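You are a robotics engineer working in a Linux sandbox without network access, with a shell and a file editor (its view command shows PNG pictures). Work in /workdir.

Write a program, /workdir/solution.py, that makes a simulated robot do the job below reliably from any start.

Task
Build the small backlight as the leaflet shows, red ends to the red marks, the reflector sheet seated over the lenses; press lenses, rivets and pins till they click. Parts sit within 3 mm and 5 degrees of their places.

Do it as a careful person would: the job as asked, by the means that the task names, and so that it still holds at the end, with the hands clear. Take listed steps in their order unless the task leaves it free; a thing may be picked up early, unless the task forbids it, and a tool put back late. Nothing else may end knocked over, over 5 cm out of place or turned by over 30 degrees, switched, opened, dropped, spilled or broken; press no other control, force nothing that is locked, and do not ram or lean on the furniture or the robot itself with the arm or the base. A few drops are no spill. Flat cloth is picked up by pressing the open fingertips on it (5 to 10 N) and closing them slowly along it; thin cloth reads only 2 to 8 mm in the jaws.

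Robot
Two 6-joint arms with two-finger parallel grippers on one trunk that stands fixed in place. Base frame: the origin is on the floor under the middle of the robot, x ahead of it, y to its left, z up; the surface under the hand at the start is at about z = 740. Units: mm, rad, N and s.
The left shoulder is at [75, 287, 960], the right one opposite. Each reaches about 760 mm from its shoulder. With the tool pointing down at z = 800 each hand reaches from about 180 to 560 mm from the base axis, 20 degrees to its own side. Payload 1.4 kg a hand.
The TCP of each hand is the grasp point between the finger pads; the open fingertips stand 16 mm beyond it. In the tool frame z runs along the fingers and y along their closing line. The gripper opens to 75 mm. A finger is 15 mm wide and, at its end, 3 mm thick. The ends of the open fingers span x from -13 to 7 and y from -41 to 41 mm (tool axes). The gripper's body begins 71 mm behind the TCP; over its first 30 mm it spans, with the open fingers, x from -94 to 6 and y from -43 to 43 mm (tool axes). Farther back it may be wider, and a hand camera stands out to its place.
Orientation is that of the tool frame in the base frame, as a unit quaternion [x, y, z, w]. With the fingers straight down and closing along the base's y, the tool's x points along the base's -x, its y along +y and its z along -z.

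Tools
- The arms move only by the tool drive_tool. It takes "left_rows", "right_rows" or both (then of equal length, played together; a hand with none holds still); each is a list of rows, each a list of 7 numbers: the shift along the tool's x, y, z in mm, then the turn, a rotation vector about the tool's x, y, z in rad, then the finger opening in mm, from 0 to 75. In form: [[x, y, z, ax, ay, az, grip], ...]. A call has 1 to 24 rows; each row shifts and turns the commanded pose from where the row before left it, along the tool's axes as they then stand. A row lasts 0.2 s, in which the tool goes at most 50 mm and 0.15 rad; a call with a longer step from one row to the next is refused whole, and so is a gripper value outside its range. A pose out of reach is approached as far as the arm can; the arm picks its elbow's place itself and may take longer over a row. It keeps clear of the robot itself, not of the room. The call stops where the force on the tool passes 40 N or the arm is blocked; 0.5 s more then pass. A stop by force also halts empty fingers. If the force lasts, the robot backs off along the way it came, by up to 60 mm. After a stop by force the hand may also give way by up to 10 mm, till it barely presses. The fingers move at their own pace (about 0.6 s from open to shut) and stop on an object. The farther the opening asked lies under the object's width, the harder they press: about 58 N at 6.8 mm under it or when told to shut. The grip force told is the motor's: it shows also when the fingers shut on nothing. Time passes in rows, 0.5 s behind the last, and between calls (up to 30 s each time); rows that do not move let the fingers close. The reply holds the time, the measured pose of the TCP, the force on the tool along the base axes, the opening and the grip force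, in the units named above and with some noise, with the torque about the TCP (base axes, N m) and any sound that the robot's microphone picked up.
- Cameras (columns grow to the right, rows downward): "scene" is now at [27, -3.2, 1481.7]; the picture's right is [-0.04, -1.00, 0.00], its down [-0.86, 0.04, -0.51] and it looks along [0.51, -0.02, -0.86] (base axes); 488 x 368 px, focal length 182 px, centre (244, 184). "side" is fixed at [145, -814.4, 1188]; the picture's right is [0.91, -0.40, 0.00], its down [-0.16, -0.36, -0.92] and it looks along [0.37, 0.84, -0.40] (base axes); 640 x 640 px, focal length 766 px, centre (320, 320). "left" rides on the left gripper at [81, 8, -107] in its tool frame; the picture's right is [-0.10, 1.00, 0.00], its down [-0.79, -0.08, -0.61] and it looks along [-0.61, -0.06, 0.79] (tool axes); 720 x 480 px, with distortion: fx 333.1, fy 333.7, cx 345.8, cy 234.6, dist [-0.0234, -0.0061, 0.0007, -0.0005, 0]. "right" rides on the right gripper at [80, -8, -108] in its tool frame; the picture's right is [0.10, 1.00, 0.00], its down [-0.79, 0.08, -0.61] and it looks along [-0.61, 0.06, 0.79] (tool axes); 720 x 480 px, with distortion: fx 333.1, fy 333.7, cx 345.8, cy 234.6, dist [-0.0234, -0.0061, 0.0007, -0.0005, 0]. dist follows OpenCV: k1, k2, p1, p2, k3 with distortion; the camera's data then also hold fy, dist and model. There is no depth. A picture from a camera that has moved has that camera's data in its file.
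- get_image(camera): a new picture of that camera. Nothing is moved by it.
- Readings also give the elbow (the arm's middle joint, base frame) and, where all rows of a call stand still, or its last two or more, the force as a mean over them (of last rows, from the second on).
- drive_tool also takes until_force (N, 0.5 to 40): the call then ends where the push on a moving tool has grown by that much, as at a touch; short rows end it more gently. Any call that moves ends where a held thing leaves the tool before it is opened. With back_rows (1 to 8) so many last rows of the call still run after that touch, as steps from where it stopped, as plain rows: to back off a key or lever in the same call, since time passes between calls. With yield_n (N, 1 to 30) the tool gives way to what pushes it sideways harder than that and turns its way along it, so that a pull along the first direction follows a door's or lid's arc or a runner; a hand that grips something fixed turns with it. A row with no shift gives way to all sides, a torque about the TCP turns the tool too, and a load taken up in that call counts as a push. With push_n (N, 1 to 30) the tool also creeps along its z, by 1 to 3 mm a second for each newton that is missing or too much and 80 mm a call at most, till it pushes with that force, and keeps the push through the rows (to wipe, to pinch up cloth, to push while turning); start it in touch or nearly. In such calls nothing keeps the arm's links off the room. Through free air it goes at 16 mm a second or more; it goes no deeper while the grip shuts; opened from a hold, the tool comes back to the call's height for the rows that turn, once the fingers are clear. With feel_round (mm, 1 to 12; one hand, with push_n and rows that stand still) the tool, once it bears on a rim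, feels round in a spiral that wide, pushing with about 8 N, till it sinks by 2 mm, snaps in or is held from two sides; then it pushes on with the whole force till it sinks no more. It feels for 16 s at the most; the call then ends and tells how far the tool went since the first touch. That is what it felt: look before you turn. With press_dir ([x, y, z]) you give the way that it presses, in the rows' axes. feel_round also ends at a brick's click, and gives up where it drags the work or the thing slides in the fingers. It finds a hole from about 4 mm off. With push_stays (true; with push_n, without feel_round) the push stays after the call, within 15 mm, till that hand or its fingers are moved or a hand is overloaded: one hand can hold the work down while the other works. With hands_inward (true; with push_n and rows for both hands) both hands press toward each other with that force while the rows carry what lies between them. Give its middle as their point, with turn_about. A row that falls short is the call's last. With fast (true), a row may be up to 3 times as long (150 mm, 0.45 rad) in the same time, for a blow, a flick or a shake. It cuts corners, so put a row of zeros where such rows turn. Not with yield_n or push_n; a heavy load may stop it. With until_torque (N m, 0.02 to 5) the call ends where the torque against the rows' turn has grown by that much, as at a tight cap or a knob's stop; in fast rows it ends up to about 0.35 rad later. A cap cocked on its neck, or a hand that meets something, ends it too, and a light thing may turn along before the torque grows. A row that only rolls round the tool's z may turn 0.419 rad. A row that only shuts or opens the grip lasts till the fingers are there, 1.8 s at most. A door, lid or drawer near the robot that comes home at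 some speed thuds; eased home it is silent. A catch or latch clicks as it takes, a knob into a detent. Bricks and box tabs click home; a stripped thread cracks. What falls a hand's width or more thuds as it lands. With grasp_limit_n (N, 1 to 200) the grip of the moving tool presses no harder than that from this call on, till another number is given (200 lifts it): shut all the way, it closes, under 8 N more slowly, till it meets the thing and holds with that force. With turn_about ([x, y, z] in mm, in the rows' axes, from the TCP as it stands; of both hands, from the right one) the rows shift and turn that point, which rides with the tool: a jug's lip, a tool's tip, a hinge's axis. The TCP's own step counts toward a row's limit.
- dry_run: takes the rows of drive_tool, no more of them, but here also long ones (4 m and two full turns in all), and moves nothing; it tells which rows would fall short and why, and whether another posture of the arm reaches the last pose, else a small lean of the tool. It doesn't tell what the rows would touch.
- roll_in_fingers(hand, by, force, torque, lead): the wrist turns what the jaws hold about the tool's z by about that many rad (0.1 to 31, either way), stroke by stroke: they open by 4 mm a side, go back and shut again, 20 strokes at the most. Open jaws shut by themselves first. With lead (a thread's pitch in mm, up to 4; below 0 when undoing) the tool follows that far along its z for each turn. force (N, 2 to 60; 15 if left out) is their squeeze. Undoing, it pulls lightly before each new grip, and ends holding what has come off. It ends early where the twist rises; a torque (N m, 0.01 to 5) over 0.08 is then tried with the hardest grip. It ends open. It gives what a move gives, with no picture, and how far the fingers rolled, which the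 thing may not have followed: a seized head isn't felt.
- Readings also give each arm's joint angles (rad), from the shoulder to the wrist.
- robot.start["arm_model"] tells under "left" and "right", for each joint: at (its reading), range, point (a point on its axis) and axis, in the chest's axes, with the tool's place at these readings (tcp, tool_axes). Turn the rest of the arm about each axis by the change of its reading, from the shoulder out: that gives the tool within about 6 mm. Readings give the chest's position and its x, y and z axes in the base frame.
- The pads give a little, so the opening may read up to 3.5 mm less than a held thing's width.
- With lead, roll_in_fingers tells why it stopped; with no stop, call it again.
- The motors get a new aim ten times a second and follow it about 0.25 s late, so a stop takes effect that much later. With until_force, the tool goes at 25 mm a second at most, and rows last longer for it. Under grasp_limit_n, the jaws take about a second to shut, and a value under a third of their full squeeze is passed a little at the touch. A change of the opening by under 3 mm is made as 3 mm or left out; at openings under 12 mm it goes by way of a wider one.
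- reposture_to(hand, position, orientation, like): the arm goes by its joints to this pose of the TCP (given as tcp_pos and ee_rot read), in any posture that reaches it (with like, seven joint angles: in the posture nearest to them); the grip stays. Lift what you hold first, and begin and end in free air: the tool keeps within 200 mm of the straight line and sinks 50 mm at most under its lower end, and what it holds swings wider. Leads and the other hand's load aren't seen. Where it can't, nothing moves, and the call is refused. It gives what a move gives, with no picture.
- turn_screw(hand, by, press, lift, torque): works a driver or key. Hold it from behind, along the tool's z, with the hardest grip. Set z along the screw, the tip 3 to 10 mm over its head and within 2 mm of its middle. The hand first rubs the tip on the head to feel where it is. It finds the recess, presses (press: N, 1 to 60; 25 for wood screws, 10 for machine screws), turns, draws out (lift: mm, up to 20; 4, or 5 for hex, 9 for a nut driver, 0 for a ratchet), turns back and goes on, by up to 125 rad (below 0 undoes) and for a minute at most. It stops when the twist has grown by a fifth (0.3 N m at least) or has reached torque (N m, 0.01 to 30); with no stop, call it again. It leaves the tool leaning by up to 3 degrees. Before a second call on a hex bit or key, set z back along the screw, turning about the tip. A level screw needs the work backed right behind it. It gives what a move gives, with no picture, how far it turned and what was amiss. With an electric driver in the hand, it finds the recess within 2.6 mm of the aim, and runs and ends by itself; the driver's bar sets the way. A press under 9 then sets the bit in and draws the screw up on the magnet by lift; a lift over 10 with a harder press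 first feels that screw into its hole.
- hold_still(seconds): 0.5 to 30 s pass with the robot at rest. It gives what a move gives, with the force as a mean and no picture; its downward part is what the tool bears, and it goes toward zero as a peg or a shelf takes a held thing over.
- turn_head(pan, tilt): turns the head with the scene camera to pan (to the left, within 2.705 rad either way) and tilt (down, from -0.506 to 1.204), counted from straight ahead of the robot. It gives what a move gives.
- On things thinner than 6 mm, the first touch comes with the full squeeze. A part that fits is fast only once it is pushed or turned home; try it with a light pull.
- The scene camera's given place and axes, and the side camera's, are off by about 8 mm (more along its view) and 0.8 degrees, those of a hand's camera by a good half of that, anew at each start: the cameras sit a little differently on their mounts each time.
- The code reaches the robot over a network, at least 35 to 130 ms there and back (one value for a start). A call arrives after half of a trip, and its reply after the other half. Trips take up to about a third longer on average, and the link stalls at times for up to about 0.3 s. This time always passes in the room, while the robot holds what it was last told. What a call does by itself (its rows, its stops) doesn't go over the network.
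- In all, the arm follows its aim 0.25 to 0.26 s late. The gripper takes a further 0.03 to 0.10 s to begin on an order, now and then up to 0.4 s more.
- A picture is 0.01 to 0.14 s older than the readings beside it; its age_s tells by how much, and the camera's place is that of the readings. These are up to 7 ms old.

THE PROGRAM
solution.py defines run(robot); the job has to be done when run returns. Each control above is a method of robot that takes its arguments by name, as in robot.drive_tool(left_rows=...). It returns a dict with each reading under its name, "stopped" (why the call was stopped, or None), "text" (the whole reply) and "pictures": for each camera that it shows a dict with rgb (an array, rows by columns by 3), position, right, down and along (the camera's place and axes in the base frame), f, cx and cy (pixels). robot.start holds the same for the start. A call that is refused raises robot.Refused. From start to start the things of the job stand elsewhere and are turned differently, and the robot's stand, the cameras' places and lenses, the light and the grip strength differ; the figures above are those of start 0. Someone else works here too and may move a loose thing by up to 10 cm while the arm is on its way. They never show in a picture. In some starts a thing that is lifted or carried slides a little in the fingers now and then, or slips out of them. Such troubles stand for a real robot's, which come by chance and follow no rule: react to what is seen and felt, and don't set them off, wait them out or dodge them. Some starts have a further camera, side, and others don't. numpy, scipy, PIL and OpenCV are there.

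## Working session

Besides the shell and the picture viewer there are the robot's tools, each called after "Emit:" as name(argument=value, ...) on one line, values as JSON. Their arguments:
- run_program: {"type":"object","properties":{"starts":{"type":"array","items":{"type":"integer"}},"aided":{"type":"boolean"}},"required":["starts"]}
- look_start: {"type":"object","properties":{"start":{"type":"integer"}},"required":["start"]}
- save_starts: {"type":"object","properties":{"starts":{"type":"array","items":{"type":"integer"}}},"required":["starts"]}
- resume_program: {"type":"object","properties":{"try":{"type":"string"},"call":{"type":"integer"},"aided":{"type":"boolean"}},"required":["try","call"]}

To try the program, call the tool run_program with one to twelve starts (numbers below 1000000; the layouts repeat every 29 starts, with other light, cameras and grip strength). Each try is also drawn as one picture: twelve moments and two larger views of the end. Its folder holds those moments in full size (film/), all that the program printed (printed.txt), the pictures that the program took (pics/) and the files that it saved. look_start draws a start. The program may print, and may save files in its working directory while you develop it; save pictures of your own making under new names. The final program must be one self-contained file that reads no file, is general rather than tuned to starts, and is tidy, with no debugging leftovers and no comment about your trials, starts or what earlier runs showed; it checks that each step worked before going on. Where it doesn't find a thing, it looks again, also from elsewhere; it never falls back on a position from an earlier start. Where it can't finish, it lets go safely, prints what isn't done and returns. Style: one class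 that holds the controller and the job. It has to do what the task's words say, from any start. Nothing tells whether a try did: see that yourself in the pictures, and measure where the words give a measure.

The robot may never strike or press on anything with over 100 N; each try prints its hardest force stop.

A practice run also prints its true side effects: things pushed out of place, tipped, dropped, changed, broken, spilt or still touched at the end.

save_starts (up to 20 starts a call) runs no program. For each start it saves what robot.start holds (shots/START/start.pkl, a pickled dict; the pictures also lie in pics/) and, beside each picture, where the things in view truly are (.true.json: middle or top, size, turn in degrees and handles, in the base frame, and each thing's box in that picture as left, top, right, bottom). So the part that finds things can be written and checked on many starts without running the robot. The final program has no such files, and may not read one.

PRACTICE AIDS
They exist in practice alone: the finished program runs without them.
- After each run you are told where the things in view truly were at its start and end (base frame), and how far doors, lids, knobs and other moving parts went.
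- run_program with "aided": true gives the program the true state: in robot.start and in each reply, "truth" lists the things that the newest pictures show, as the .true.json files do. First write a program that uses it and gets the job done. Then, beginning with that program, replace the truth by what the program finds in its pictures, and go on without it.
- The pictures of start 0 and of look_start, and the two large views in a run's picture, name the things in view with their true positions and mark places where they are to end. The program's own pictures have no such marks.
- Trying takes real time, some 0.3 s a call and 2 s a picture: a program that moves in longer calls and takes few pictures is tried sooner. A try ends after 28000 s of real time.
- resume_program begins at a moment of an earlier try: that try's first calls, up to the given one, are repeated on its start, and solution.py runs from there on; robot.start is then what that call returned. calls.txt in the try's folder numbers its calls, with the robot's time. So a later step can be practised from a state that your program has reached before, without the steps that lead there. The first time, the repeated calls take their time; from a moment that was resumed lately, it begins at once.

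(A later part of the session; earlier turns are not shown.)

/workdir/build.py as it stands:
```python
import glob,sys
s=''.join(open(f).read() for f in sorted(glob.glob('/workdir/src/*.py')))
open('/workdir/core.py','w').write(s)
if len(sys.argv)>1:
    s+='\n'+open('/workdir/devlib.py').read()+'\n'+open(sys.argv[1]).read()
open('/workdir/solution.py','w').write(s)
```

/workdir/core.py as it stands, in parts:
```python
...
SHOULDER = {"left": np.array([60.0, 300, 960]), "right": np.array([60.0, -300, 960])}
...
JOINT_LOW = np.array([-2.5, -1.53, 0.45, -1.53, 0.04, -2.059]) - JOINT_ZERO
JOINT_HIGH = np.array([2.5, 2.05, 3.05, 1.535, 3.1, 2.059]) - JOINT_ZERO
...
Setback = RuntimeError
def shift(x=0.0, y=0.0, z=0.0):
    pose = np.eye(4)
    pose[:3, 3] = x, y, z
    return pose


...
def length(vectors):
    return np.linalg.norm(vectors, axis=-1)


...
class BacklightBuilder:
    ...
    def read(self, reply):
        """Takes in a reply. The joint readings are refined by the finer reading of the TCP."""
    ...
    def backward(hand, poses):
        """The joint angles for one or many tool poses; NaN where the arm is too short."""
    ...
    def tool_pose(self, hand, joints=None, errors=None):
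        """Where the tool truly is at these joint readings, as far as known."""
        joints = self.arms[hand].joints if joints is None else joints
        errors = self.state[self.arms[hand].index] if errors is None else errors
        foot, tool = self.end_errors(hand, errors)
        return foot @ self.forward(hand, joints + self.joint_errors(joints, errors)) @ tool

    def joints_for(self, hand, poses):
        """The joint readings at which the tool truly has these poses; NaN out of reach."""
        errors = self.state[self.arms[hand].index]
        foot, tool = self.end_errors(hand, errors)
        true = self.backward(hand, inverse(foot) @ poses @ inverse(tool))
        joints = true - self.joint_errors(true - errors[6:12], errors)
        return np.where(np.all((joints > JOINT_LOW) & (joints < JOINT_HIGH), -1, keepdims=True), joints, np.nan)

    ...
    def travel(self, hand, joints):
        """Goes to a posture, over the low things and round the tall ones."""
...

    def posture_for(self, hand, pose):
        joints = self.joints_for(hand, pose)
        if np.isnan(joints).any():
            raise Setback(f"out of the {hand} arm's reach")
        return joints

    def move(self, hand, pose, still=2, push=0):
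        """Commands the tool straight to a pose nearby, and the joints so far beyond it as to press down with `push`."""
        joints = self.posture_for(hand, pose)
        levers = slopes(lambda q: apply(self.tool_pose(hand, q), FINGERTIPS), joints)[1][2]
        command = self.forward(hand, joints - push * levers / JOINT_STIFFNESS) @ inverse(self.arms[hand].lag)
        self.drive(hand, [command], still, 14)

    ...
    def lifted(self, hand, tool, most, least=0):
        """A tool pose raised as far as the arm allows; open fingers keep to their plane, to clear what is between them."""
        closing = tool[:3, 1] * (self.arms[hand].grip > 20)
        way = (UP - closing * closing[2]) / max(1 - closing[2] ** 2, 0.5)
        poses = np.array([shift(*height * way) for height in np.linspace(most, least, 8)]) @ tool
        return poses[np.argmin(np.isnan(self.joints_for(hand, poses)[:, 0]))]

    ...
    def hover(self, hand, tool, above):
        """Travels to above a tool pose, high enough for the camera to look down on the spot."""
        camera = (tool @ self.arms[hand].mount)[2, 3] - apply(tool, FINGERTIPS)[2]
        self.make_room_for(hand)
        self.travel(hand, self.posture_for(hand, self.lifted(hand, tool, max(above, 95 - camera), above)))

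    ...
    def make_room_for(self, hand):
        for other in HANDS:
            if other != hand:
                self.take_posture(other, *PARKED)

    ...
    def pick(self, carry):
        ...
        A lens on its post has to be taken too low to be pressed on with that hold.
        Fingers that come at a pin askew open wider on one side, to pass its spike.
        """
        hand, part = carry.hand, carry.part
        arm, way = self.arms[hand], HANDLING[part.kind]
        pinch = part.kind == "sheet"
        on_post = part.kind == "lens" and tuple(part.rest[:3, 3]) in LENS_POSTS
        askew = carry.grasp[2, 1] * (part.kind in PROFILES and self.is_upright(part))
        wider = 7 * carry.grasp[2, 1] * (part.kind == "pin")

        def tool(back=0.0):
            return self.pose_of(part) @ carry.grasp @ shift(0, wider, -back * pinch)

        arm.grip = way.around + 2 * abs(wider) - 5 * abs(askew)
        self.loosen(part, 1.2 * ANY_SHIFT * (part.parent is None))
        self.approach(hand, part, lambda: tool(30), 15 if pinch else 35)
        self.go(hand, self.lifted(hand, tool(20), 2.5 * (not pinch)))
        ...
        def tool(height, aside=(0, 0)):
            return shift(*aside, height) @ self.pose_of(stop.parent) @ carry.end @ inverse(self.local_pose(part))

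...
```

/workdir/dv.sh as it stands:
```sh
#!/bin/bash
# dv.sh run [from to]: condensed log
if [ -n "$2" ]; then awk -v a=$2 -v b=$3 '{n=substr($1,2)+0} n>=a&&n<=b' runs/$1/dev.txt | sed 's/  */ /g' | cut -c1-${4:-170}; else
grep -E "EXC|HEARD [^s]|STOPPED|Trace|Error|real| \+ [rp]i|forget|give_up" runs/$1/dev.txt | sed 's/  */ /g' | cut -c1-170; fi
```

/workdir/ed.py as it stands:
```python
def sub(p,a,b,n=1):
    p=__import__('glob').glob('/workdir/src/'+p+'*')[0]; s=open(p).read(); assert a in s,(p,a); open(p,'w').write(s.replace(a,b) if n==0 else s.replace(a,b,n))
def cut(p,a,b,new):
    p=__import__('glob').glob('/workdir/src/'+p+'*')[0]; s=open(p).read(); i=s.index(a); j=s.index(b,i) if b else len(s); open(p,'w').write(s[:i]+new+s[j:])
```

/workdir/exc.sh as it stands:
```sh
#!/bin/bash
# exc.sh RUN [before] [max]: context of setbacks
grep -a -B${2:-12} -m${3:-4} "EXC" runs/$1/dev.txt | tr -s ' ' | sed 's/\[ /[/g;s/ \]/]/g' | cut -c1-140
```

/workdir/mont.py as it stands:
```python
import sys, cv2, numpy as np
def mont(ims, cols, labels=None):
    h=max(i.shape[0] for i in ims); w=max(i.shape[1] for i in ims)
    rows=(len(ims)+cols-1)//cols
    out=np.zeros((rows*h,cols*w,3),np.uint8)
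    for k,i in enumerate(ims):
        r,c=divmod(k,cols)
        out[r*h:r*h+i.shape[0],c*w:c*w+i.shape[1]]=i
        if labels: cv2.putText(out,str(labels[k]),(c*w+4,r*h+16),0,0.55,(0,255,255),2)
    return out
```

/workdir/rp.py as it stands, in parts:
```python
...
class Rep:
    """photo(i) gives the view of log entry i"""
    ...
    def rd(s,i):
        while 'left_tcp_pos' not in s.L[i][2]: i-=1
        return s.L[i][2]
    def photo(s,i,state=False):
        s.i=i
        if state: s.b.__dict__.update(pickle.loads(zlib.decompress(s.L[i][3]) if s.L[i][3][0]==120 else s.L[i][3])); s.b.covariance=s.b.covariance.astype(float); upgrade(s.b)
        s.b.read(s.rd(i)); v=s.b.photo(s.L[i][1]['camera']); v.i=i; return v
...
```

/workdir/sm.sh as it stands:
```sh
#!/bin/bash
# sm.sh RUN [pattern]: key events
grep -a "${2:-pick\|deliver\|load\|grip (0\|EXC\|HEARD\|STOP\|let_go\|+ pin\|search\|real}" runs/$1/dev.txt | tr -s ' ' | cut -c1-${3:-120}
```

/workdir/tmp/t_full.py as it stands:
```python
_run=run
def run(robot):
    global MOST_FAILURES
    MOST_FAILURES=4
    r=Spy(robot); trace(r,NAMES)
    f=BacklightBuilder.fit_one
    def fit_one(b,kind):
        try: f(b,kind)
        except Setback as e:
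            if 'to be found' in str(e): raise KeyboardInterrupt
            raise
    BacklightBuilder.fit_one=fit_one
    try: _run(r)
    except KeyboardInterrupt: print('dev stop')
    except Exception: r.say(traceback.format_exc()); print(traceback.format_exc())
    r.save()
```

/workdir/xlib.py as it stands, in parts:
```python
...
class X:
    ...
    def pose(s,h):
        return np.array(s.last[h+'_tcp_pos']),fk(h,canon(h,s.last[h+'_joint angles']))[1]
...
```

View /workdir/tmp/m.png

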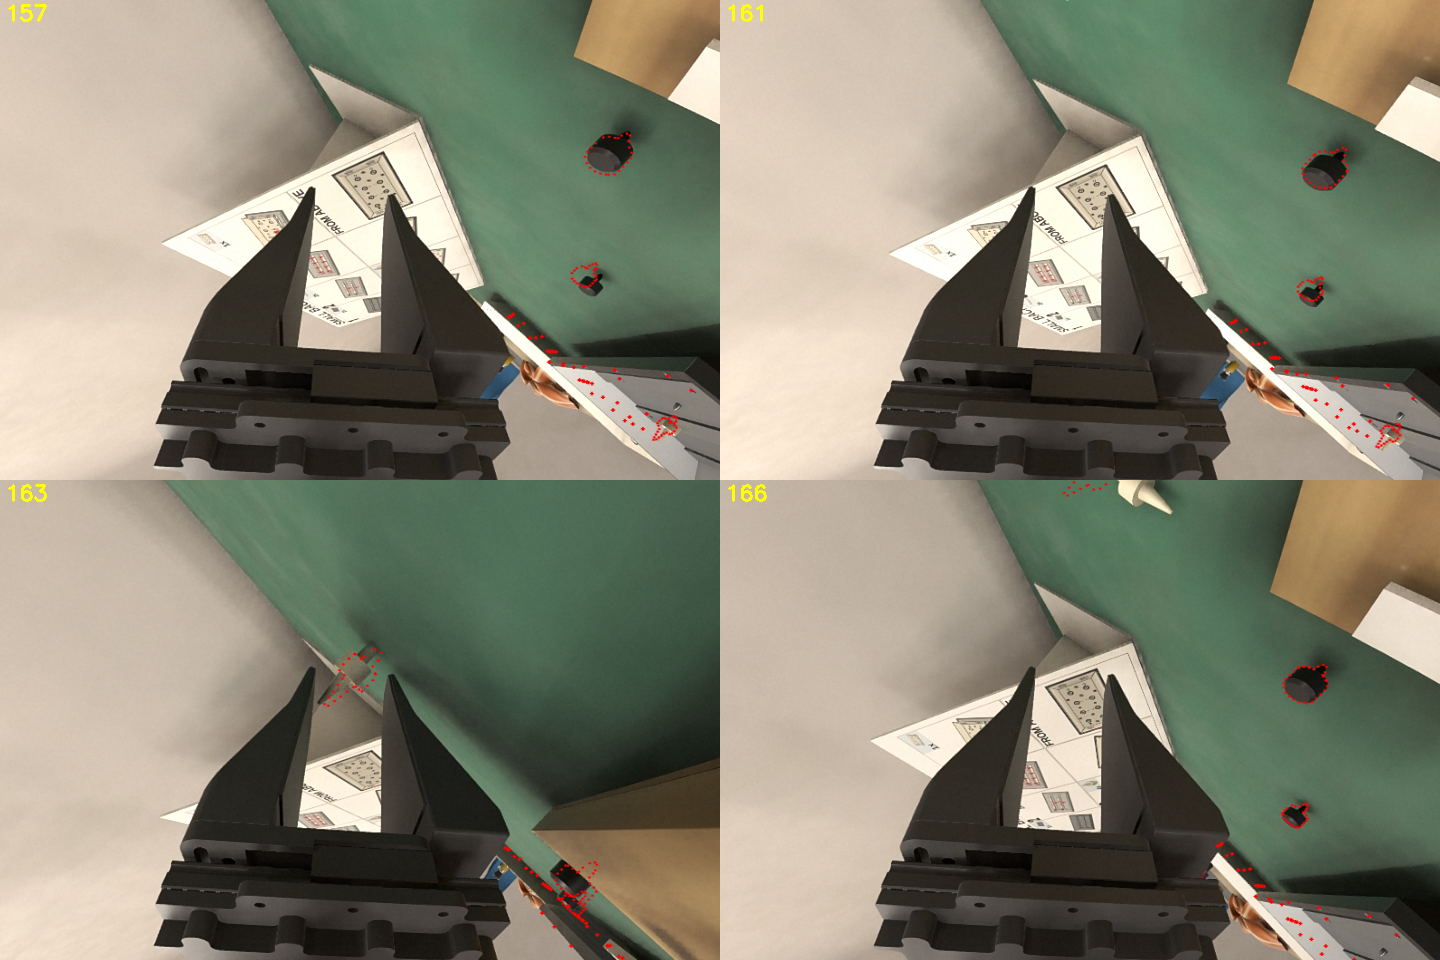

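```bash
cd /workdir && python3 - <<'E'
from ed import *
cut('40','    def posture_for','    def move(','''    def posture_for(self, hand, pose):
        """The joint readings for a pose; at the very end of its reach the arm may stay 2 mm short."""
        inward = (SHOULDER[hand] - pose[:3, 3])[:2]
        for short in range(3):
            joints = self.joints_for(hand, shift(*short * inward / length(inward)) @ pose)
            if not np.isnan(joints).any():
                return joints
        raise Setback(f"out of the {hand} arm's reach")

''')
sub('40','''        self.make_room_for(hand)
        self.travel(hand, self.posture_for(hand, self.lifted(hand, tool, max(above, 95 - camera), above)))''','''        height = max(above, min(95 - camera, 65 * length(tool[:2, 1]) ** 2))
        self.make_room_for(hand)
        self.travel(hand, self.posture_for(hand, self.lifted(hand, tool, height, above)))''')
sub('60','wider = 7 *','wider = 8 *')
E
python3 build.py tmp/t_full.py
```

```text
(no output)
```

Emit:
run_program(starts=[125,156,131,133], aided=true)

```text
start 125: the program ran to its end; ended at 1105 s after 668 calls; force stops 0; side effects: none; picture: runs/027_start125/film.png
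truly, at the start (base frame, mm): small backlight pan middle [416.0, 176.0, 759.0], turned -82.0 degrees; short backlight strip middle [405.0, -73.0, 765.0], turned 0.0 degrees; short backlight strip middle [405.0, -123.0, 765.0], turned 0.0 degrees; small reflector sheet middle [423.0, 571.0, 753.0], turned 151.0 degrees; clip-on lens middle [260.0, -180.0, 765.0], turned -90.0 degrees; clip-on lens middle [302.0, -180.0, 765.0], turned -90.0 degrees; clip-on lens middle [344.0, -180.0, 765.0], turned -90.0 degrees; clip-on lens middle [386.0, -180.0, 765.0], turned -90.0 degrees; clip-on lens middle [260.0, -230.0, 765.0], turned -90.0 degrees; clip-on lens middle [302.0, -230.0, 765.0], turned -90.0 degrees; clip-on lens middle [344.0, -230.0, 765.0], turned -90.0 degrees; clip-on lens middle [386.0, -230.0, 765.0], turned -90.0 degrees; push rivet middle [635.0, -111.0, 749.0], turned -166.0 degrees; push rivet middle [419.0, -301.0, 749.0], turned -59.0 degrees; push rivet middle [616.0, -72.0, 749.0], turned 76.0 degrees; push rivet middle [470.0, -364.0, 749.0], turned 9.0 degrees
truly, at the end (base frame, mm): small backlight pan middle [406.0, 176.0, 759.0], turned -80.0 degrees; short backlight strip middle [440.0, 180.0, 751.0], turned -80.0 degrees; short backlight strip middle [373.0, 168.0, 751.0], turned -80.0 degrees; small reflector sheet middle [405.0, 175.0, 764.0], turned 100.0 degrees; clip-on lens middle [458.0, 79.0, 755.0], turned -50.0 degrees; clip-on lens middle [446.0, 146.0, 755.0], turned -52.0 degrees; clip-on lens middle [434.0, 215.0, 755.0], turned -40.0 degrees; clip-on lens middle [391.0, 67.0, 755.0], turned -60.0 degrees; clip-on lens middle [423.0, 282.0, 755.0], turned -17.0 degrees; clip-on lens middle [367.0, 203.0, 755.0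], turned -40.0 degrees; clip-on lens middle [356.0, 270.0, 755.0], turned -11.0 degrees; clip-on lens middle [379.0, 134.0, 755.0], turned -50.0 degrees; push rivet middle [360.0, 95.0, 753.0], turned -83.0 degrees; push rivet middle [337.0, 233.0, 753.0], turned 105.0 degrees; push rivet middle [453.0, 253.0, 753.0], turned 165.0 degrees; push rivet middle [476.0, 115.0, 753.0], turned 61.0 degrees
The backlight is built.

start 156: the program ran to its end; ended at 1100 s after 697 calls; force stops 0; side effects: none; picture: runs/027_start156/film.png
truly, at the start (base frame, mm): small backlight pan middle [462.0, 231.0, 759.0], turned 6.0 degrees; short backlight strip middle [459.0, -9.0, 765.0], turned -4.0 degrees; short backlight strip middle [456.0, -59.0, 765.0], turned -4.0 degrees; small reflector sheet middle [544.0, 622.0, 753.0], turned 19.0 degrees; clip-on lens middle [307.0, -106.0, 765.0], turned -94.0 degrees; clip-on lens middle [349.0, -109.0, 765.0], turned -94.0 degrees; clip-on lens middle [391.0, -112.0, 765.0], turned -94.0 degrees; clip-on lens middle [433.0, -114.0, 765.0], turned -94.0 degrees; clip-on lens middle [304.0, -156.0, 765.0], turned -94.0 degrees; clip-on lens middle [346.0, -159.0, 765.0], turned -94.0 degrees; clip-on lens middle [388.0, -162.0, 765.0], turned -94.0 degrees; clip-on lens middle [430.0, -164.0, 765.0], turned -94.0 degrees; push rivet middle [610.0, -257.0, 749.0], turned -108.0 degrees; push rivet middle [751.0, -142.0, 749.0], turned 175.0 degrees; push rivet middle [405.0, -247.0, 749.0], turned -150.0 degrees; push rivet middle [666.0, -53.0, 749.0], turned -86.0 degrees
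truly, at the end (base frame, mm): small backlight pan middle [461.0, 232.0, 759.0], turned 6.0 degrees; short backlight strip middle [467.0, 199.0, 751.0], turned 6.0 degrees; short backlight strip middle [459.0, 266.0, 751.0], turned 6.0 degrees; small reflector sheet middle [464.0, 234.0, 764.0], turned 6.0 degrees; clip-on lens middle [569.0, 209.0, 755.0], turned -44.0 degrees; clip-on lens middle [562.0, 277.0, 755.0], turned -45.0 degrees; clip-on lens middle [494.0, 270.0, 755.0], turned -45.0 degrees; clip-on lens middle [424.0, 263.0, 755.0], turned -54.0 degrees; clip-on lens middle [501.0, 202.0, 755.0], turned -43.0 degrees; clip-on lens middle [432.0, 195.0, 755.0], turned -64.0 degrees; clip-on lens middle [357.0, 256.0, 755.0], turned -44.0 degrees; clip-on lens middle [364.0, 188.0, 755.0], turned -63.0 degrees; push rivet middle [399.0, 166.0, 753.0], turned -57.0 degrees; push rivet middle [526.0, 298.0, 753.0], turned -110.0 degrees; push rivet middle [538.0, 181.0, 753.0], turned -114.0 degrees; push rivet middle [387.0, 284.0, 753.0], turned -83.0 degrees
The backlight is built.

start 131: the program ran to its end; ended at 1107 s after 664 calls; force stops 4, the hardest at 40 N; side effects: none; picture: runs/027_start131/film.png
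truly, at the start (base frame, mm): small backlight pan middle [484.0, 128.0, 759.0], turned -90.0 degrees; short backlight strip middle [453.0, -112.0, 765.0], turned -4.0 degrees; short backlight strip middle [449.0, -162.0, 765.0], turned -4.0 degrees; small reflector sheet middle [466.0, 533.0, 753.0], turned 32.0 degrees; clip-on lens middle [301.0, -209.0, 765.0], turned -94.0 degrees; clip-on lens middle [343.0, -211.0, 765.0], turned -94.0 degrees; clip-on lens middle [385.0, -214.0, 765.0], turned -94.0 degrees; clip-on lens middle [427.0, -217.0, 765.0], turned -94.0 degrees; clip-on lens middle [297.0, -258.0, 765.0], turned -94.0 degrees; clip-on lens middle [339.0, -261.0, 765.0], turned -94.0 degrees; clip-on lens middle [381.0, -264.0, 765.0], turned -94.0 degrees; clip-on lens middle [423.0, -267.0, 765.0], turned -94.0 degrees; push rivet middle [551.0, -382.0, 749.0], turned 91.0 degrees; push rivet middle [714.0, -242.0, 749.0], turned -145.0 degrees; push rivet middle [481.0, -397.0, 749.0], turned -136.0 degrees; push rivet middle [762.0, -329.0, 749.0], turned 77.0 degrees
truly, at the end (base frame, mm): small backlight pan middle [484.0, 128.0, 759.0], turned -90.0 degrees; short backlight strip middle [518.0, 126.0, 751.0], turned -90.0 degrees; short backlight strip middle [450.0, 126.0, 751.0], turned -90.0 degrees; small reflector sheet middle [486.0, 126.0, 765.0], turned -90.0 degrees; clip-on lens middle [518.0, 91.0, 755.0], turned -60.0 degrees; clip-on lens middle [518.0, 161.0, 755.0], turned -40.0 degrees; clip-on lens middle [450.0, 91.0, 755.0], turned -61.0 degrees; clip-on lens middle [518.0, 23.0, 755.0], turned -60.0 degrees; clip-on lens middle [519.0, 229.0, 755.0], turned -40.0 degrees; clip-on lens middle [451.0, 229.0,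 755.0], turned -40.0 degrees; clip-on lens middle [450.0, 161.0, 755.0], turned -21.0 degrees; clip-on lens middle [449.0, 23.0, 755.0], turned -71.0 degrees; push rivet middle [543.0, 56.0, 753.0], turned 148.0 degrees; push rivet middle [429.0, 54.0, 760.0], turned -156.0 degrees; push rivet middle [543.0, 196.0, 753.0], turned -33.0 degrees; push rivet middle [781.0, -319.0, 749.0], turned 141.0 degrees
Setback: the rivet did not come into the jaws
Setback: stopped in row 4 (right hand): the force on the tool passed its limit at 40 N (the readings are from after the stop); the commanded pose is now the measured one
Setback: stopped in row 5 (right hand): the force on the tool passed its limit at 40 N (the readings are from after the stop); the commanded pose is now the measured one
Setback: stopped in row 8 (right hand): the force on the tool passed its limit at 40 N (the readings are from after the stop); the commanded pose is now the measured one
Setback: stopped in row 7 (right hand): the force on the tool passed its limit at 40 N (the readings are from after the stop); the commanded pose is now the measured one
Stopped because stopped in row 7 (right hand): the force on the tool passed its limit at 40 N (the readings are from after the stop); the commanded pose is now the measured one. Not fitted: 1 x rivet, 4 x pin

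start 133: the program ran to its end; ended at 741 s after 463 calls; force stops 0; side effects: none; picture: runs/027_start133/film.png
truly, at the start (base frame, mm): small backlight pan middle [457.0, 170.0, 759.0], turned 12.0 degrees; short backlight strip middle [428.0, -108.0, 765.0], turned 0.0 degrees; short backlight strip middle [428.0, -158.0, 765.0], turned 0.0 degrees; small reflector sheet middle [470.0, 468.0, 753.0], turned -10.0 degrees; clip-on lens middle [284.0, -216.0, 765.0], turned -90.0 degrees; clip-on lens middle [326.0, -216.0, 765.0], turned -90.0 degrees; clip-on lens middle [368.0, -216.0, 765.0], turned -90.0 degrees; clip-on lens middle [410.0, -215.0, 765.0], turned -90.0 degrees; clip-on lens middle [284.0, -266.0, 765.0], turned -90.0 degrees; clip-on lens middle [326.0, -266.0, 765.0], turned -90.0 degrees; clip-on lens middle [368.0, -266.0, 765.0], turned -90.0 degrees; clip-on lens middle [410.0, -265.0, 765.0], turned -90.0 degrees; push rivet middle [315.0, -352.0, 749.0], turned -11.0 degrees; push rivet middle [659.0, -257.0, 749.0], turned -51.0 degrees; push rivet middle [293.0, -1.0, 749.0], turned 80.0 degrees; push rivet middle [543.0, -346.0, 749.0], turned -57.0 degrees
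truly, at the end (base frame, mm): small backlight pan middle [457.0, 170.0, 759.0], turned 12.0 degrees; short backlight strip middle [465.0, 136.0, 751.0], turned 12.0 degrees; short backlight strip middle [451.0, 203.0, 751.0], turned 12.0 degrees; small reflector sheet middle [458.0, 169.0, 764.0], turned 12.0 degrees; clip-on lens middle [566.0, 157.0, 755.0], turned -37.0 degrees; clip-on lens middle [552.0, 224.0, 755.0], turned -28.0 degrees; clip-on lens middle [499.0, 143.0, 755.0], turned -48.0 degrees; clip-on lens middle [431.0, 129.0, 755.0], turned -57.0 degrees; clip-on lens middle [486.0, 210.0, 755.0], turned -26.0 degrees; clip-on lens middle [417.0, 196.0, 755.0], turned -28.0 degrees; clip-on lens middle [350.0, 182.0, 755.0], turned -27.0 degrees; clip-on lens middle [364.0, 116.0, 755.0], turned -48.0 degrees; push rivet middle [315.0, -352.0, 749.0], turned -11.0 degrees; push rivet middle [539.0, 126.0, 753.0], turned -16.0 degrees; push rivet middle [353.0, -9.0, 749.0], turned 81.0 degrees; push rivet middle [543.0, -346.0, 749.0], turned -57.0 degrees
Setback: the rivet is not where it was
Setback: out of the right arm's reach
Setback: out of the right arm's reach
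Setback: out of the right arm's reach
Setback: out of the right arm's reach
Stopped because out of the right arm's reach. Not fitted: 4 x rivet, 4 x pin
```

```bash
cd /workdir; ./exc.sh 027_start133 12 3; echo ======; ./exc.sh 027_start131 22 2
```

```text
[416 648s] mv [390.7 269. 796.8] miss [-0.2 -0.1 -0.2] F [0.99 0.31 -1.99] w 6.1
[417 649s] mv [390.5 268.9 831.6] miss [-0.7 -0.9 -0.5] F [0.66 -0.1 -1.83] w 6.1
[417 649s] check_seat sheet#10[458.7 170.3 751.]y-168t0
[417 649s] inspect sheet#10[458.7 170.3 751.]y-168t0
[419 652s] look left ('sheet', True) pan#9:9/0.23/d1.7 pin#28:65/0.24/d0.1 sheet#10:15/0.16/d0.6
[419 652s] fit_one rivet
[419 652s] pick left rivet#27[293.1 0.5 740.]y0t0 cost0.2 lean16 -> (70.0, -59.0, 3.5)
[421 656s] look left ('rivet', False) pan#9:3/0.20/d0.9 pin#28:71/0.34/d0.4
[421 656s] inspect rivet#27[293. 0.4 740.]y0t0 ['left']
[423 658s] look left ('rivet', False) pan#9:4/0.25/d1.2 sheet#10:9/0.14/d0.7 pin#28:60/0.23/d0.0 pin#29:55/0.23/d0.1
[425 661s] look left ('rivet', False) pan#9:5/0.24/d0.2 sheet#10:11/0.37/d0.5 pin#23:69/0.26/d0.2
[427 665s] look left ('rivet', False) pan#9:4/0.33/d1.7 pin#28:64/0.39/d0.1 pin#29:64/0.25/d0.1
[427 665s] EXC RuntimeError('the rivet is not where it was')
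--
[452 723s] mv [542.1 129. 770.3] miss [-0.6 -0.5 0.5] F [-0.86 -1.02 0.] w 12.5
[453 724s] mv [542.1 129. 766.3] miss [-1.8 -0.6 -0.3] F [1.53 1.39 0.07] w 12.5
[454 725s] mv [542.1 129. 766.3] miss [-0.1 -2.2 -1.3] F [-0.98 -0.44 0.58] w 12.5
[455 727s] mv [542.1 129. 766.3] miss [0.6 1.7 2.] F [0.87 1.08 -0.85] w 12.5
[456 728s] mv [542.1 129. 761.3] miss [-0.2 0.4 0.9] F [2. 1.9 0.1] w 12.5
[457 729s] mv [542.1 129. 756.3] miss [0.6 0.4 2.3] F [-2.4 -1.5 2.8] w 12.5
[458 730s] mv [542.1 129. 753.3] miss [-0.1 0.7 4.4] F [-2.9 -2.5 5.9] w 12.5
[458 731s] HEARD snap
[459 731s] mv [542.1 129. 753.3] miss [-1. -0.3 1.] F [-2.2 -2.2 16.8] w 12.5
[460 732s] mv [542.1 129. 753.3] miss [0.5 0.2 3.3] F [2.1 1.5 2.7] w 12.5
[460 732s] let_go right [70. -59. 3.5] pan#9[458.5 170.3 740.]y12t0
[461 733s] grip (23,) 23.2 [542.9 130.5 755.5]
[461 733s] EXC RuntimeError("out of the right arm's reach")
[461 733s] withdraw
[461 733s] EXC RuntimeError("out of the right arm's reach")
======
[594 946s] mv [429.9 55.2 764.9] miss [0.3 0.5 0.6] F [-1.66 -2.62 0.82] w 12.5
[594 946s] HEARD pop
[595 946s] mv [429.9 55.2 759.9] miss [0.9 -0.2 1.4] F [-2.7 -2.5 1.6] w 12.5
[595 948s] HEARD snap
[596 948s] mv [429.9 55.2 754.9] miss [1.6 -0.1 5.1] F [-6. -4.2 9.5] w 12.5
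[596 948s] let_go right [70. -59. 3.5] pan#9[486. 127.4 740.]y-90t0
[597 949s] grip (23,) 23.4 [431.1 53.9 756.6]
[598 950s] mv [431.1 54.6 791.6] miss [-1. -0.6 -0.9] F [0.9 1.47 -1.6] w 23.4
[598 950s] fit_one rivet
[598 950s] pick right rivet#27[763.8 -328.2 740.]y-0t0 cost13.9 lean48 -> (-70.0, -59.0, 3.5)
[600 956s] look right ('rivet', False)
[600 956s] inspect rivet#27[763.8 -328.2 740.]y-0t0 ['right']
[602 958s] look right ('rivet', False)
[604 961s] look right ('rivet', True) pin#25:59/0.21/d1.0 pin#26:73/0.38/d0.5 pin#28:73/0.34/d0.8 rivet#27:56/0.36/d0.4
[606 963s] look right 
[607 966s] mv [767.6 -328.5 757.5] miss [1.2 -0.9 -1.9] F [-6.96 0.67 0.73] w 26.1
[608 966s] look right ('rivet', True) rivet#27:43/1.20/d2.3
[609 967s] mv [766.8 -329. 755.5] miss [-3.1 0. -5.] F [9.34 -0.38 -2.62] w 26.1
[610 968s] mv [766.8 -329. 755.5] miss [0.6 -0.7 3.5] F [-7.09 0.39 1.23] w 26.1
[611 970s] mv [766.8 -329. 755.5] miss [0. 0. 0.6] F [0.42 -0.45 1.05] w 26.1
[612 971s] grip (0, 50) 0.0 [766.9 -329. 756.2]
[613 972s] grip (26,) 26.1 [766.9 -328.8 756.2]
[613 972s] EXC RuntimeError('the rivet did not come into the jaws')
[613 972s] withdraw
[614 973s] mv [766.9 -328.9 791.2] miss [1.1 -1.7 0.8] F [-7.02 0.35 0.3] w 26.1
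[614 973s] forget rivet#27[763.2 -329. 740.3]y0t0
[614 973s] take_stock
[616 978s] inspect pan#9[485.9 127.5 740.]y-90t0
[618 984s] look left ('pan', True) sheet#10:12/0.24/d1.8 pin#25:36/0.22/d0.7 pin#29:24/0.27/d0.6 pan#9:9/0.97/d0.1
[618 984s] fit_one rivet
[618 984s] search ['rivet']
[620 989s] examine [773. -311. 752.]
[622 994s] look right 
[624 997s] look right pin#28:73/0.19/d2.2
[624 997s] + rivet#30[781.8 -318.5 758.]y180t180
[624 997s] pick right rivet#30[782.7 -319.2 758.]y180t180 cost54.6 lean128 -> [304. -338. 749.]
[626 1013s] look right ('rivet', False) rivet#30:72/0.37/d0.3 rivet#30:74/0.28/d1.4
[626 1013s] inspect rivet#30[782.7 -319.2 758.]y180t180 ['right']
[628 1015s] look right ('rivet', False)
[630 1017s] look right ('rivet', True) rivet#30:71/0.30/d0.1
[632 1019s] look right 
[632 1021s] STOPPED stopped in row 4 (right hand): the force on the tool passed its limit at 40 N (the readings are from after the stop); th
[633 1021s] EXC RuntimeError('stopped in row 4 (right hand): the force on the tool passed its limit at 40 N (the readings are from after the
```

```bash
cd /workdir && ./dv.sh 027_start131 550 598 150; cat > tmp/b1.py <<'E'
from rp import *
R=Rep('027_start133'); b=R.b
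R.photo([k for k in R.pics if k<=461][-1],True)
for i in (452,456,459,461):
    b.read(R.rd(i)); q=b.arms['right'].joints; print(i,R.L[i][0],q, (q-JOINT_LOW),(JOINT_HIGH-q))
T=b.tool_pose('right')
for d in (0,10,20,35): print(d,b.joints_for('right',shift(z=d)@T), b.backward('right',shift(z=d)@T))
print([(j['range']) for j in R.start['arm_model']['right']['joints']] if 'joints' in R.start['arm_model']['right'] else R.start['arm_model']['right'])
E
cd tmp && PYTHONPATH=$PYTHONPATH:.:.. python3 b1.py; cd ..; ./sm.sh 027_start133 "pick\|deliver" 150 | tail -3
```

```text
[550 894s] mv [427.7 57.6 766.4] miss [ 0.3 -0.4 -0. ] F [-0.58 -0.34 0.69] w 12.5
[551 895s] mv [427.7 57.6 762.4] miss [-0.6 0.1 0.5] F [-1.22 -1.58 0.71] w 12.5
[552 896s] mv [427.7 57.6 762.4] miss [-0.4 -0.4 0.3] F [-0.18 0.09 -0.07] w 12.5
[553 898s] mv [427.7 57.6 757.4] miss [-1.3 0.1 -0.8] F [1.5 2.7 1.3] w 12.5
[554 898s] mv [427.7 57.6 752.4] miss [-0.3 -0.3 2.9] F [-1.9 -0.3 7.6] w 12.5
[555 900s] mv [427.7 57.6 752.4] miss [-1.3 -0.6 0.4] F [-6.9 -3.8 15.7] w 12.5
[556 901s] mv [427.7 57.6 752.4] miss [-2.1 -0.8 -1.2] F [-7.2 -2.7 21.7] w 12.5
[557 902s] mv [427.7 57.6 752.4] miss [-2.6 -0.9 -2.6] F [-8.9 -2.8 26.4] w 12.5
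[558 903s] mv [427.7 57.6 752.4] miss [-0.1 -0.5 2.5] F [-4.7 -3.6 5.6] w 12.5
[559 905s] mv [429.2 57.6 766.4] miss [-0.8 -0.1 -4. ] F [ 0.78 2.2 -1.27] w 12.5
[560 906s] mv [429.2 57.6 766.4] miss [ 0.2 -0.4 -0.4] F [ 0.31 0.44 -1.71] w 12.5
[561 906s] look right pin#26:53/0.29/d1.6
[561 906s] load w 12.5 [-0.48 0.01 -0.45 0.03 -1.58 -0.03]
[562 908s] mv [429.2 57.6 762.4] miss [0. 0.1 1.9] F [-0.07 -0.19 1.13] w 12.5
[563 909s] mv [429.2 57.6 757.4] miss [1.2 0.3 3.2] F [-1.4 -1.3 5.8] w 12.5
[564 910s] mv [429.2 57.6 757.4] miss [ 0.6 -0.1 0.8] F [-5.3 -1.5 17. ] w 12.5
[565 911s] mv [429.2 57.6 757.4] miss [1.7 0.2 3.3] F [-1.6 -0.3 5.4] w 12.5
[566 913s] mv [426. 57.6 766.4] miss [ 0.6 -1.6 -1.8] F [ 1.85 2.78 -2.04] w 12.5
[567 914s] mv [426. 57.6 766.4] miss [ 0. -0.6 -0. ] F [-0.18 -0.04 -1.47] w 12.5
[568 915s] mv [426. 57.6 762.4] miss [-0.6 -0. 1.5] F [-0.23 -0.32 1.39] w 12.5
[569 916s] mv [426. 57.6 762.4] miss [-0.2 -0.5 -0.3] F [-0.01 0.94 1.06] w 12.5
[570 918s] mv [426. 57.6 762.4] miss [-0.4 -0.4 -0.4] F [-0.36 -0.31 1. ] w 12.5
[571 918s] mv [426. 57.6 757.4] miss [-0.1 0.8 1.4] F [-0.9 0.7 3.5] w 12.5
[572 920s] mv [426. 57.6 757.4] miss [-1.1 0.4 -3.2] F [-1.7 -1.9 7.8] w 12.5
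[573 921s] mv [426. 57.6 757.4] miss [-1.6 -0.4 -5.9] F [-4.9 -1.6 17.5] w 12.5
[574 922s] mv [426. 57.6 757.4] miss [-2.7 -1. -7.5] F [-6.6 -1.2 24.1] w 12.5
[575 923s] mv [426. 57.6 757.4] miss [ -4.6 -3. -11.1] F [-7.5 -1.7 27.5] w 12.5
[576 924s] mv [426. 57.6 757.4] miss [0.9 0.2 0.3] F [-1.5 -2.1 -0.5] w 12.5
[577 926s] mv [427.5 58.6 766.4] miss [ 0.5 0.4 -0.6] F [ 0.02 0.7 -1.32] w 12.5
[578 927s] mv [427.5 58.6 766.4] miss [-1.1 -0.7 0.2] F [ 1.75 3.29 -1.22] w 12.5
[579 928s] mv [427.5 58.6 766.4] miss [-0.6 -0.6 -0. ] F [-1.63 -1.49 0.23] w 12.5
[580 928s] look right pin#26:63/0.31/d0.8
[580 928s] load w 12.5 [ 2.21 1.2 0.53 -0.54 0.61 0.5 ] rivet#24:40/0.35/d3.4
[581 930s] mv [428.9 57.4 764.9] miss [0.1 0.5 1.2] F [ 0.24 -0.17 1.65] w 12.5
[582 931s] mv [428.9 57.4 764.9] miss [0. 0.4 0.9] F [ 0.37 -0.04 0.74] w 12.5
[583 932s] mv [428.9 57.4 759.9] miss [ 1.3 -0.2 1.7] F [-0.2 1.6 3.3] w 12.5
[584 933s] mv [428.9 57.4 754.9] miss [ 2.1 -1.3 4.7] F [-4.5 -2.4 11.2] w 12.5
[585 934s] mv [428.9 57.4 754.9] miss [ 0.8 -0.9 2.9] F [-6.6 -1.8 17.9] w 12.5
[586 936s] mv [428.9 57.4 754.9] miss [ 0.2 -1.6 0.4] F [-9.1 -1.7 27.6] w 12.5
[587 937s] mv [428.9 57.4 754.9] miss [-1.3 -2.4 -1.7] F [-7.7 -1.2 27.1] w 12.5
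[588 938s] mv [428.9 57.4 754.9] miss [-1.6 -3.6 -5.2] F [-10.8 -2.2 29.1] w 12.5
[589 939s] mv [428.9 57.4 754.9] miss [ 2.6 -0.8 5.7] F [-5.1 -3. 6.9] w 12.5
[590 941s] mv [429.9 55.2 768.9] miss [-0.4 -1. -1.8] F [ 1.89 3.36 -1.54] w 12.5
[591 942s] mv [429.9 55.2 768.9] miss [ 0.1 0.2 -0.3] F [-0.13 0.68 -0.41] w 12.5
[592 943s] mv [429.9 55.2 764.9] miss [-0.6 -0.6 0.7] F [-0.21 0.58 0.91] w 12.5
[593 944s] mv [429.9 55.2 764.9] miss [-1. -0.1 -0. ] F [-1.03 -2.35 0.48] w 12.5
[594 946s] mv [429.9 55.2 764.9] miss [0.3 0.5 0.6] F [-1.66 -2.62 0.82] w 12.5
[594 946s] HEARD pop
[595 946s] mv [429.9 55.2 759.9] miss [ 0.9 -0.2 1.4] F [-2.7 -2.5 1.6] w 12.5
[595 948s] HEARD snap
[596 948s] mv [429.9 55.2 754.9] miss [ 1.6 -0.1 5.1] F [-6. -4.2 9.5] w 12.5
[596 948s] let_go right [ 70. -59. 3.5] pan#9[486. 127.4 740. ]y-90t0
[597 949s] grip (23,) 23.4 [431.1 53.9 756.6]
[598 950s] mv [431.1 54.6 791.6] miss [-1. -0.6 -0.9] F [ 0.9 1.47 -1.6 ] w 23.4
[598 950s] fit_one rivet
[598 950s] pick right rivet#27[ 763.8 -328.2 740. ]y-0t0 cost13.9 lean48 -> (-70.0, -59.0, 3.5)
452 drive_tool [ 0.71  1.35 -1.04 -0.94 -0.02  0.01] [3.21 2.88 0.08 2.17 1.51 2.07] [1.79 0.7  2.52 0.9  1.55 2.05]
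456 drive_tool [ 0.71  1.4  -1.11 -0.91 -0.02  0.01] [3.21 2.93 0.01 2.19 1.51 2.07] [1.79 0.65 2.59 0.87 1.55 2.05]
459 drive_tool [ 0.71  1.42 -1.13 -0.9  -0.02  0.01] [ 3.21  2.95 -0.01  2.2   1.51  2.07] [1.79 0.63 2.61 0.87 1.55 2.05]
461 drive_tool [ 0.71  1.43 -1.14 -0.9  -0.02  0.02] [ 3.21  2.96 -0.02  2.2   1.51  2.08] [1.79 0.62 2.62 0.87 1.55 2.04]
0 [nan nan nan nan nan nan] [ 0.73  1.31 -0.9  -1.07  0.01 -0.  ]
10 [nan nan nan nan nan nan] [ 0.73  1.3  -0.91 -1.05  0.01 -0.  ]
20 [nan nan nan nan nan nan] [ 0.73  1.28 -0.93 -1.02  0.01 -0.  ]
35 [nan nan nan nan nan nan] [ 0.73  1.27 -0.96 -0.98  0.01 -0.  ]
{'at': [0.20159, 0.12514, 0.0, 1.75126, 1.27008, 1.56888, 0.20036], 'range': [[-2.58309, 3.01942], [-1.53589, 2.05949], [0.0, 0.0], [0.03491, 3.05433], [-1.53589, 1.53589], [0.03491, 3.10669], [-2.05949, 2.05949]], 'point': [[60.0, -300.0, -40.9], [79.6, -296.0, 0.0], [79.6, -296.0, 0.0], [111.9, -289.4, 261.9], [358.5, -239.0, 245.4], [396.8, -231.2, 171.2], [357.9, -239.1, 136.1]], 'axis': [[0.0, 0.0, 1.0], [-0.2002, 0.9798, 0.0], [0.0, 0.0, 0.0], [-0.2002, 0.9798, 0.0], [-0.2002, 0.9798, 0.0], [-0.9797, -0.2002, 0.0049], [-0.0052, 0.0008, -1.0]], 'slides': [False, False, False, False, False, False, False], 'tcp': [313.3, -239.0, 5.4], 'tool_axes': [[-1.0, -0.0012, 0.0052], [-0.0012, 1.0, 0.0008], [-0.0052, 0.0008, -1.0]]}
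[419 652s] pick left rivet#27[293.1 0.5 740. ]y0t0 cost0.2 lean16 -> (70.0, -59.0, 3.5)
[437 689s] pick right rivet#22[ 658. -257.8 740. ]y-1t0 cost10.7 lean40 -> (70.0, -59.0, 3.5)
[445 713s] deliver right rivet#22[ 657.6 -258.3 777. ]y-3t0 cost3.4 lean40 -> (70.0, -59.0, 3.5)
```

```bash
cd /workdir && ./dv.sh 027_start131 530 550 150 | grep -v " mv "; python3 att.py 027_start131 | tail -4 | cut -c1-200;  python3 sh.py 027_start131 547 549 561 580
```

```text
[530 860s] let_go left [-70. 59. 3.5] pan#9[486.7 127.2 740. ]y-90t0
[531 861s] grip (23,) 23.4 [546.5 195.9 755.4]
[532 863s] fit_one rivet
[532 863s] pick right rivet#24[ 716.2 -240.9 740. ]y-1t0 cost4.1 lean40 -> (70.0, -59.0, 3.5)
[535 872s] look right ('rivet', True) pin#26:60/0.30/d2.6 rivet#27:86/0.43/d0.9 rivet#24:72/0.54/d1.5
[537 875s] look right ('rivet', True) pin#25:74/0.40/d1.5 pin#26:56/0.49/d1.8 rivet#27:71/0.58/d0.2 rivet#24:74/0.40/d0.6
[543 883s] grip (0, 50) 12.1 [ 717.8 -241.5 751.2]
[544 885s] deliver right rivet#24[ 716.6 -242. 778.6]y-1t0 cost5.8 lean40 -> (70.0, -59.0, 3.5)
[546 888s] look right ('pan', True) sheet#10:11/0.30/d1.0 pin#25:41/0.39/d1.2 pin#26:64/0.31/d0.6 pan#9:8/0.45/d0.1
[546 888s] load w 12.5 [-0.6 -0.02 -0.56 0. -1.88 -0.01] rivet#24:49/0.42/d0.9
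[548 891s] look right pin#26:65/0.25/d0.5
[548 891s] load w 12.5 [-0.48 0.01 -0.45 0.03 -1.58 -0.03] rivet#24:50/0.64/d0.2
[548 891s] press_home right 
  347 l l 20  | -1.0/4 -2.5/13* -4.2/21! -1.6/5 | -1.0/5 -2.9/19 -3.2/21* -4.6/22! -0.7/7 | -1.1/8* -3.4/15 -1.6/6
  483 r r 32  | 3.0/0 0.5/4 -2.8/13* -5.8/21 -0.3/3
  522 r l 16  | 3.6/1 0.1/5 -1.8/11* -4.4/21 -1.0/1
  548 r r 40  | 2.2/1 0.9/8 -1.6/16 -3.2/22 -4.6/26 0.5/6 | 6.2/5 3.8/16 6.3/4 | 4.4/2 -0.2/7 -2.9/16 -4.5/23 -8.1/26 3.3/-2 | 5.2/8 3.4/15 0.9/24 -1.2/24 -4.7/26 6.2/4!* | 5.6/8Traceback (most recent call last):
  File "/workdir/sh.py", line 8, in <module>
    if R.L[i][1]['camera'] not in HANDS:
       ~~~~~~~~~^^^^^^^^^^
KeyError: 'camera'
```

View /workdir/tmp/m.png

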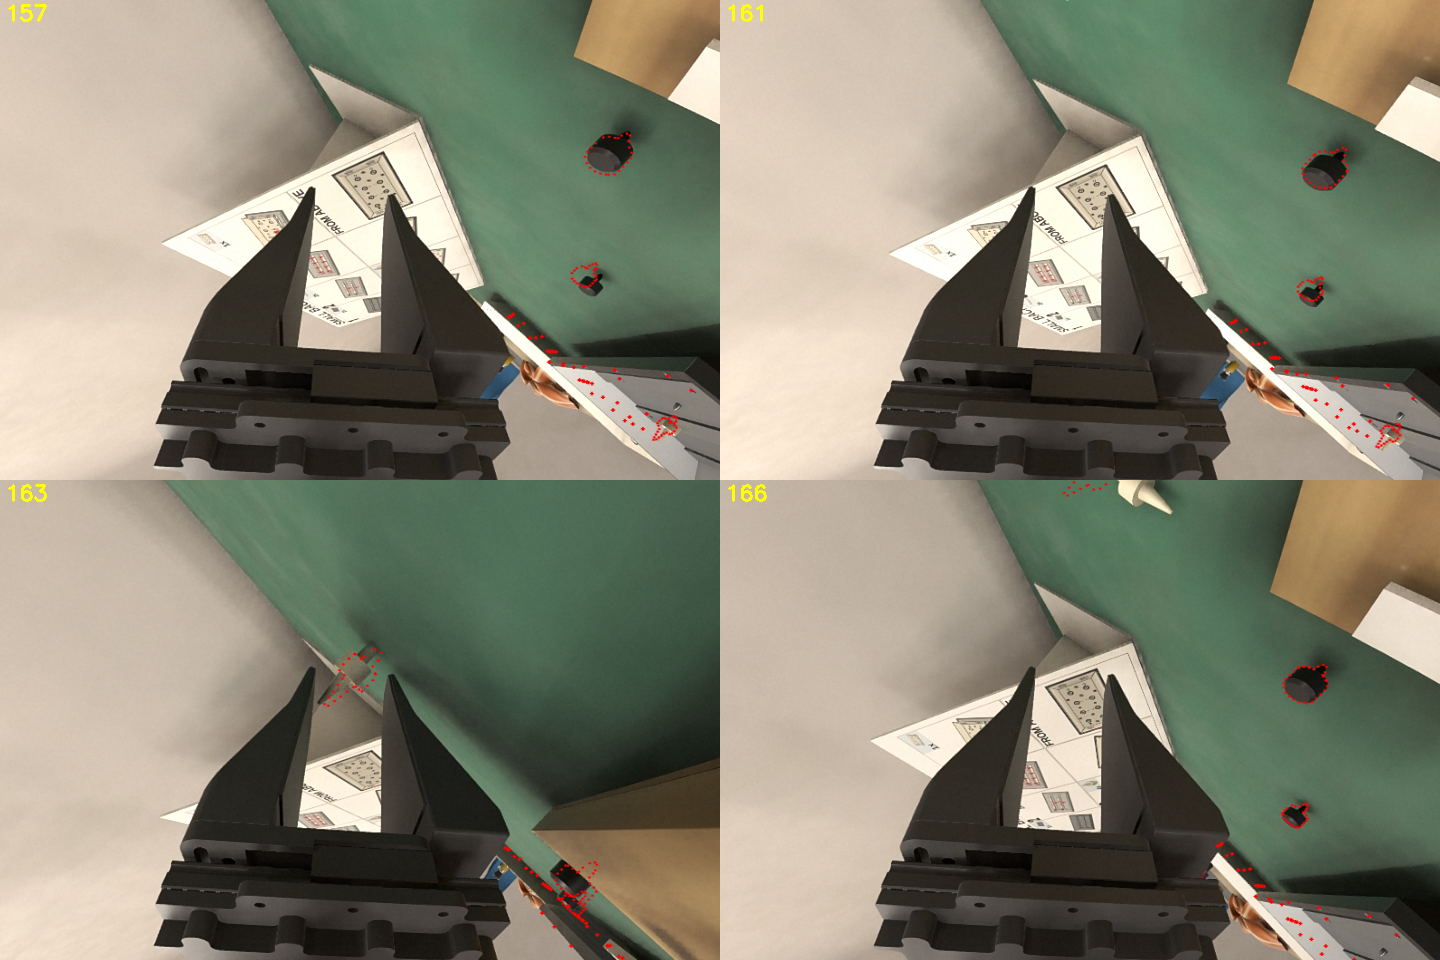

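```bash
cd /workdir && python3 sh.py 027_start131 546 548 561 580
```

```text
(no output)
```

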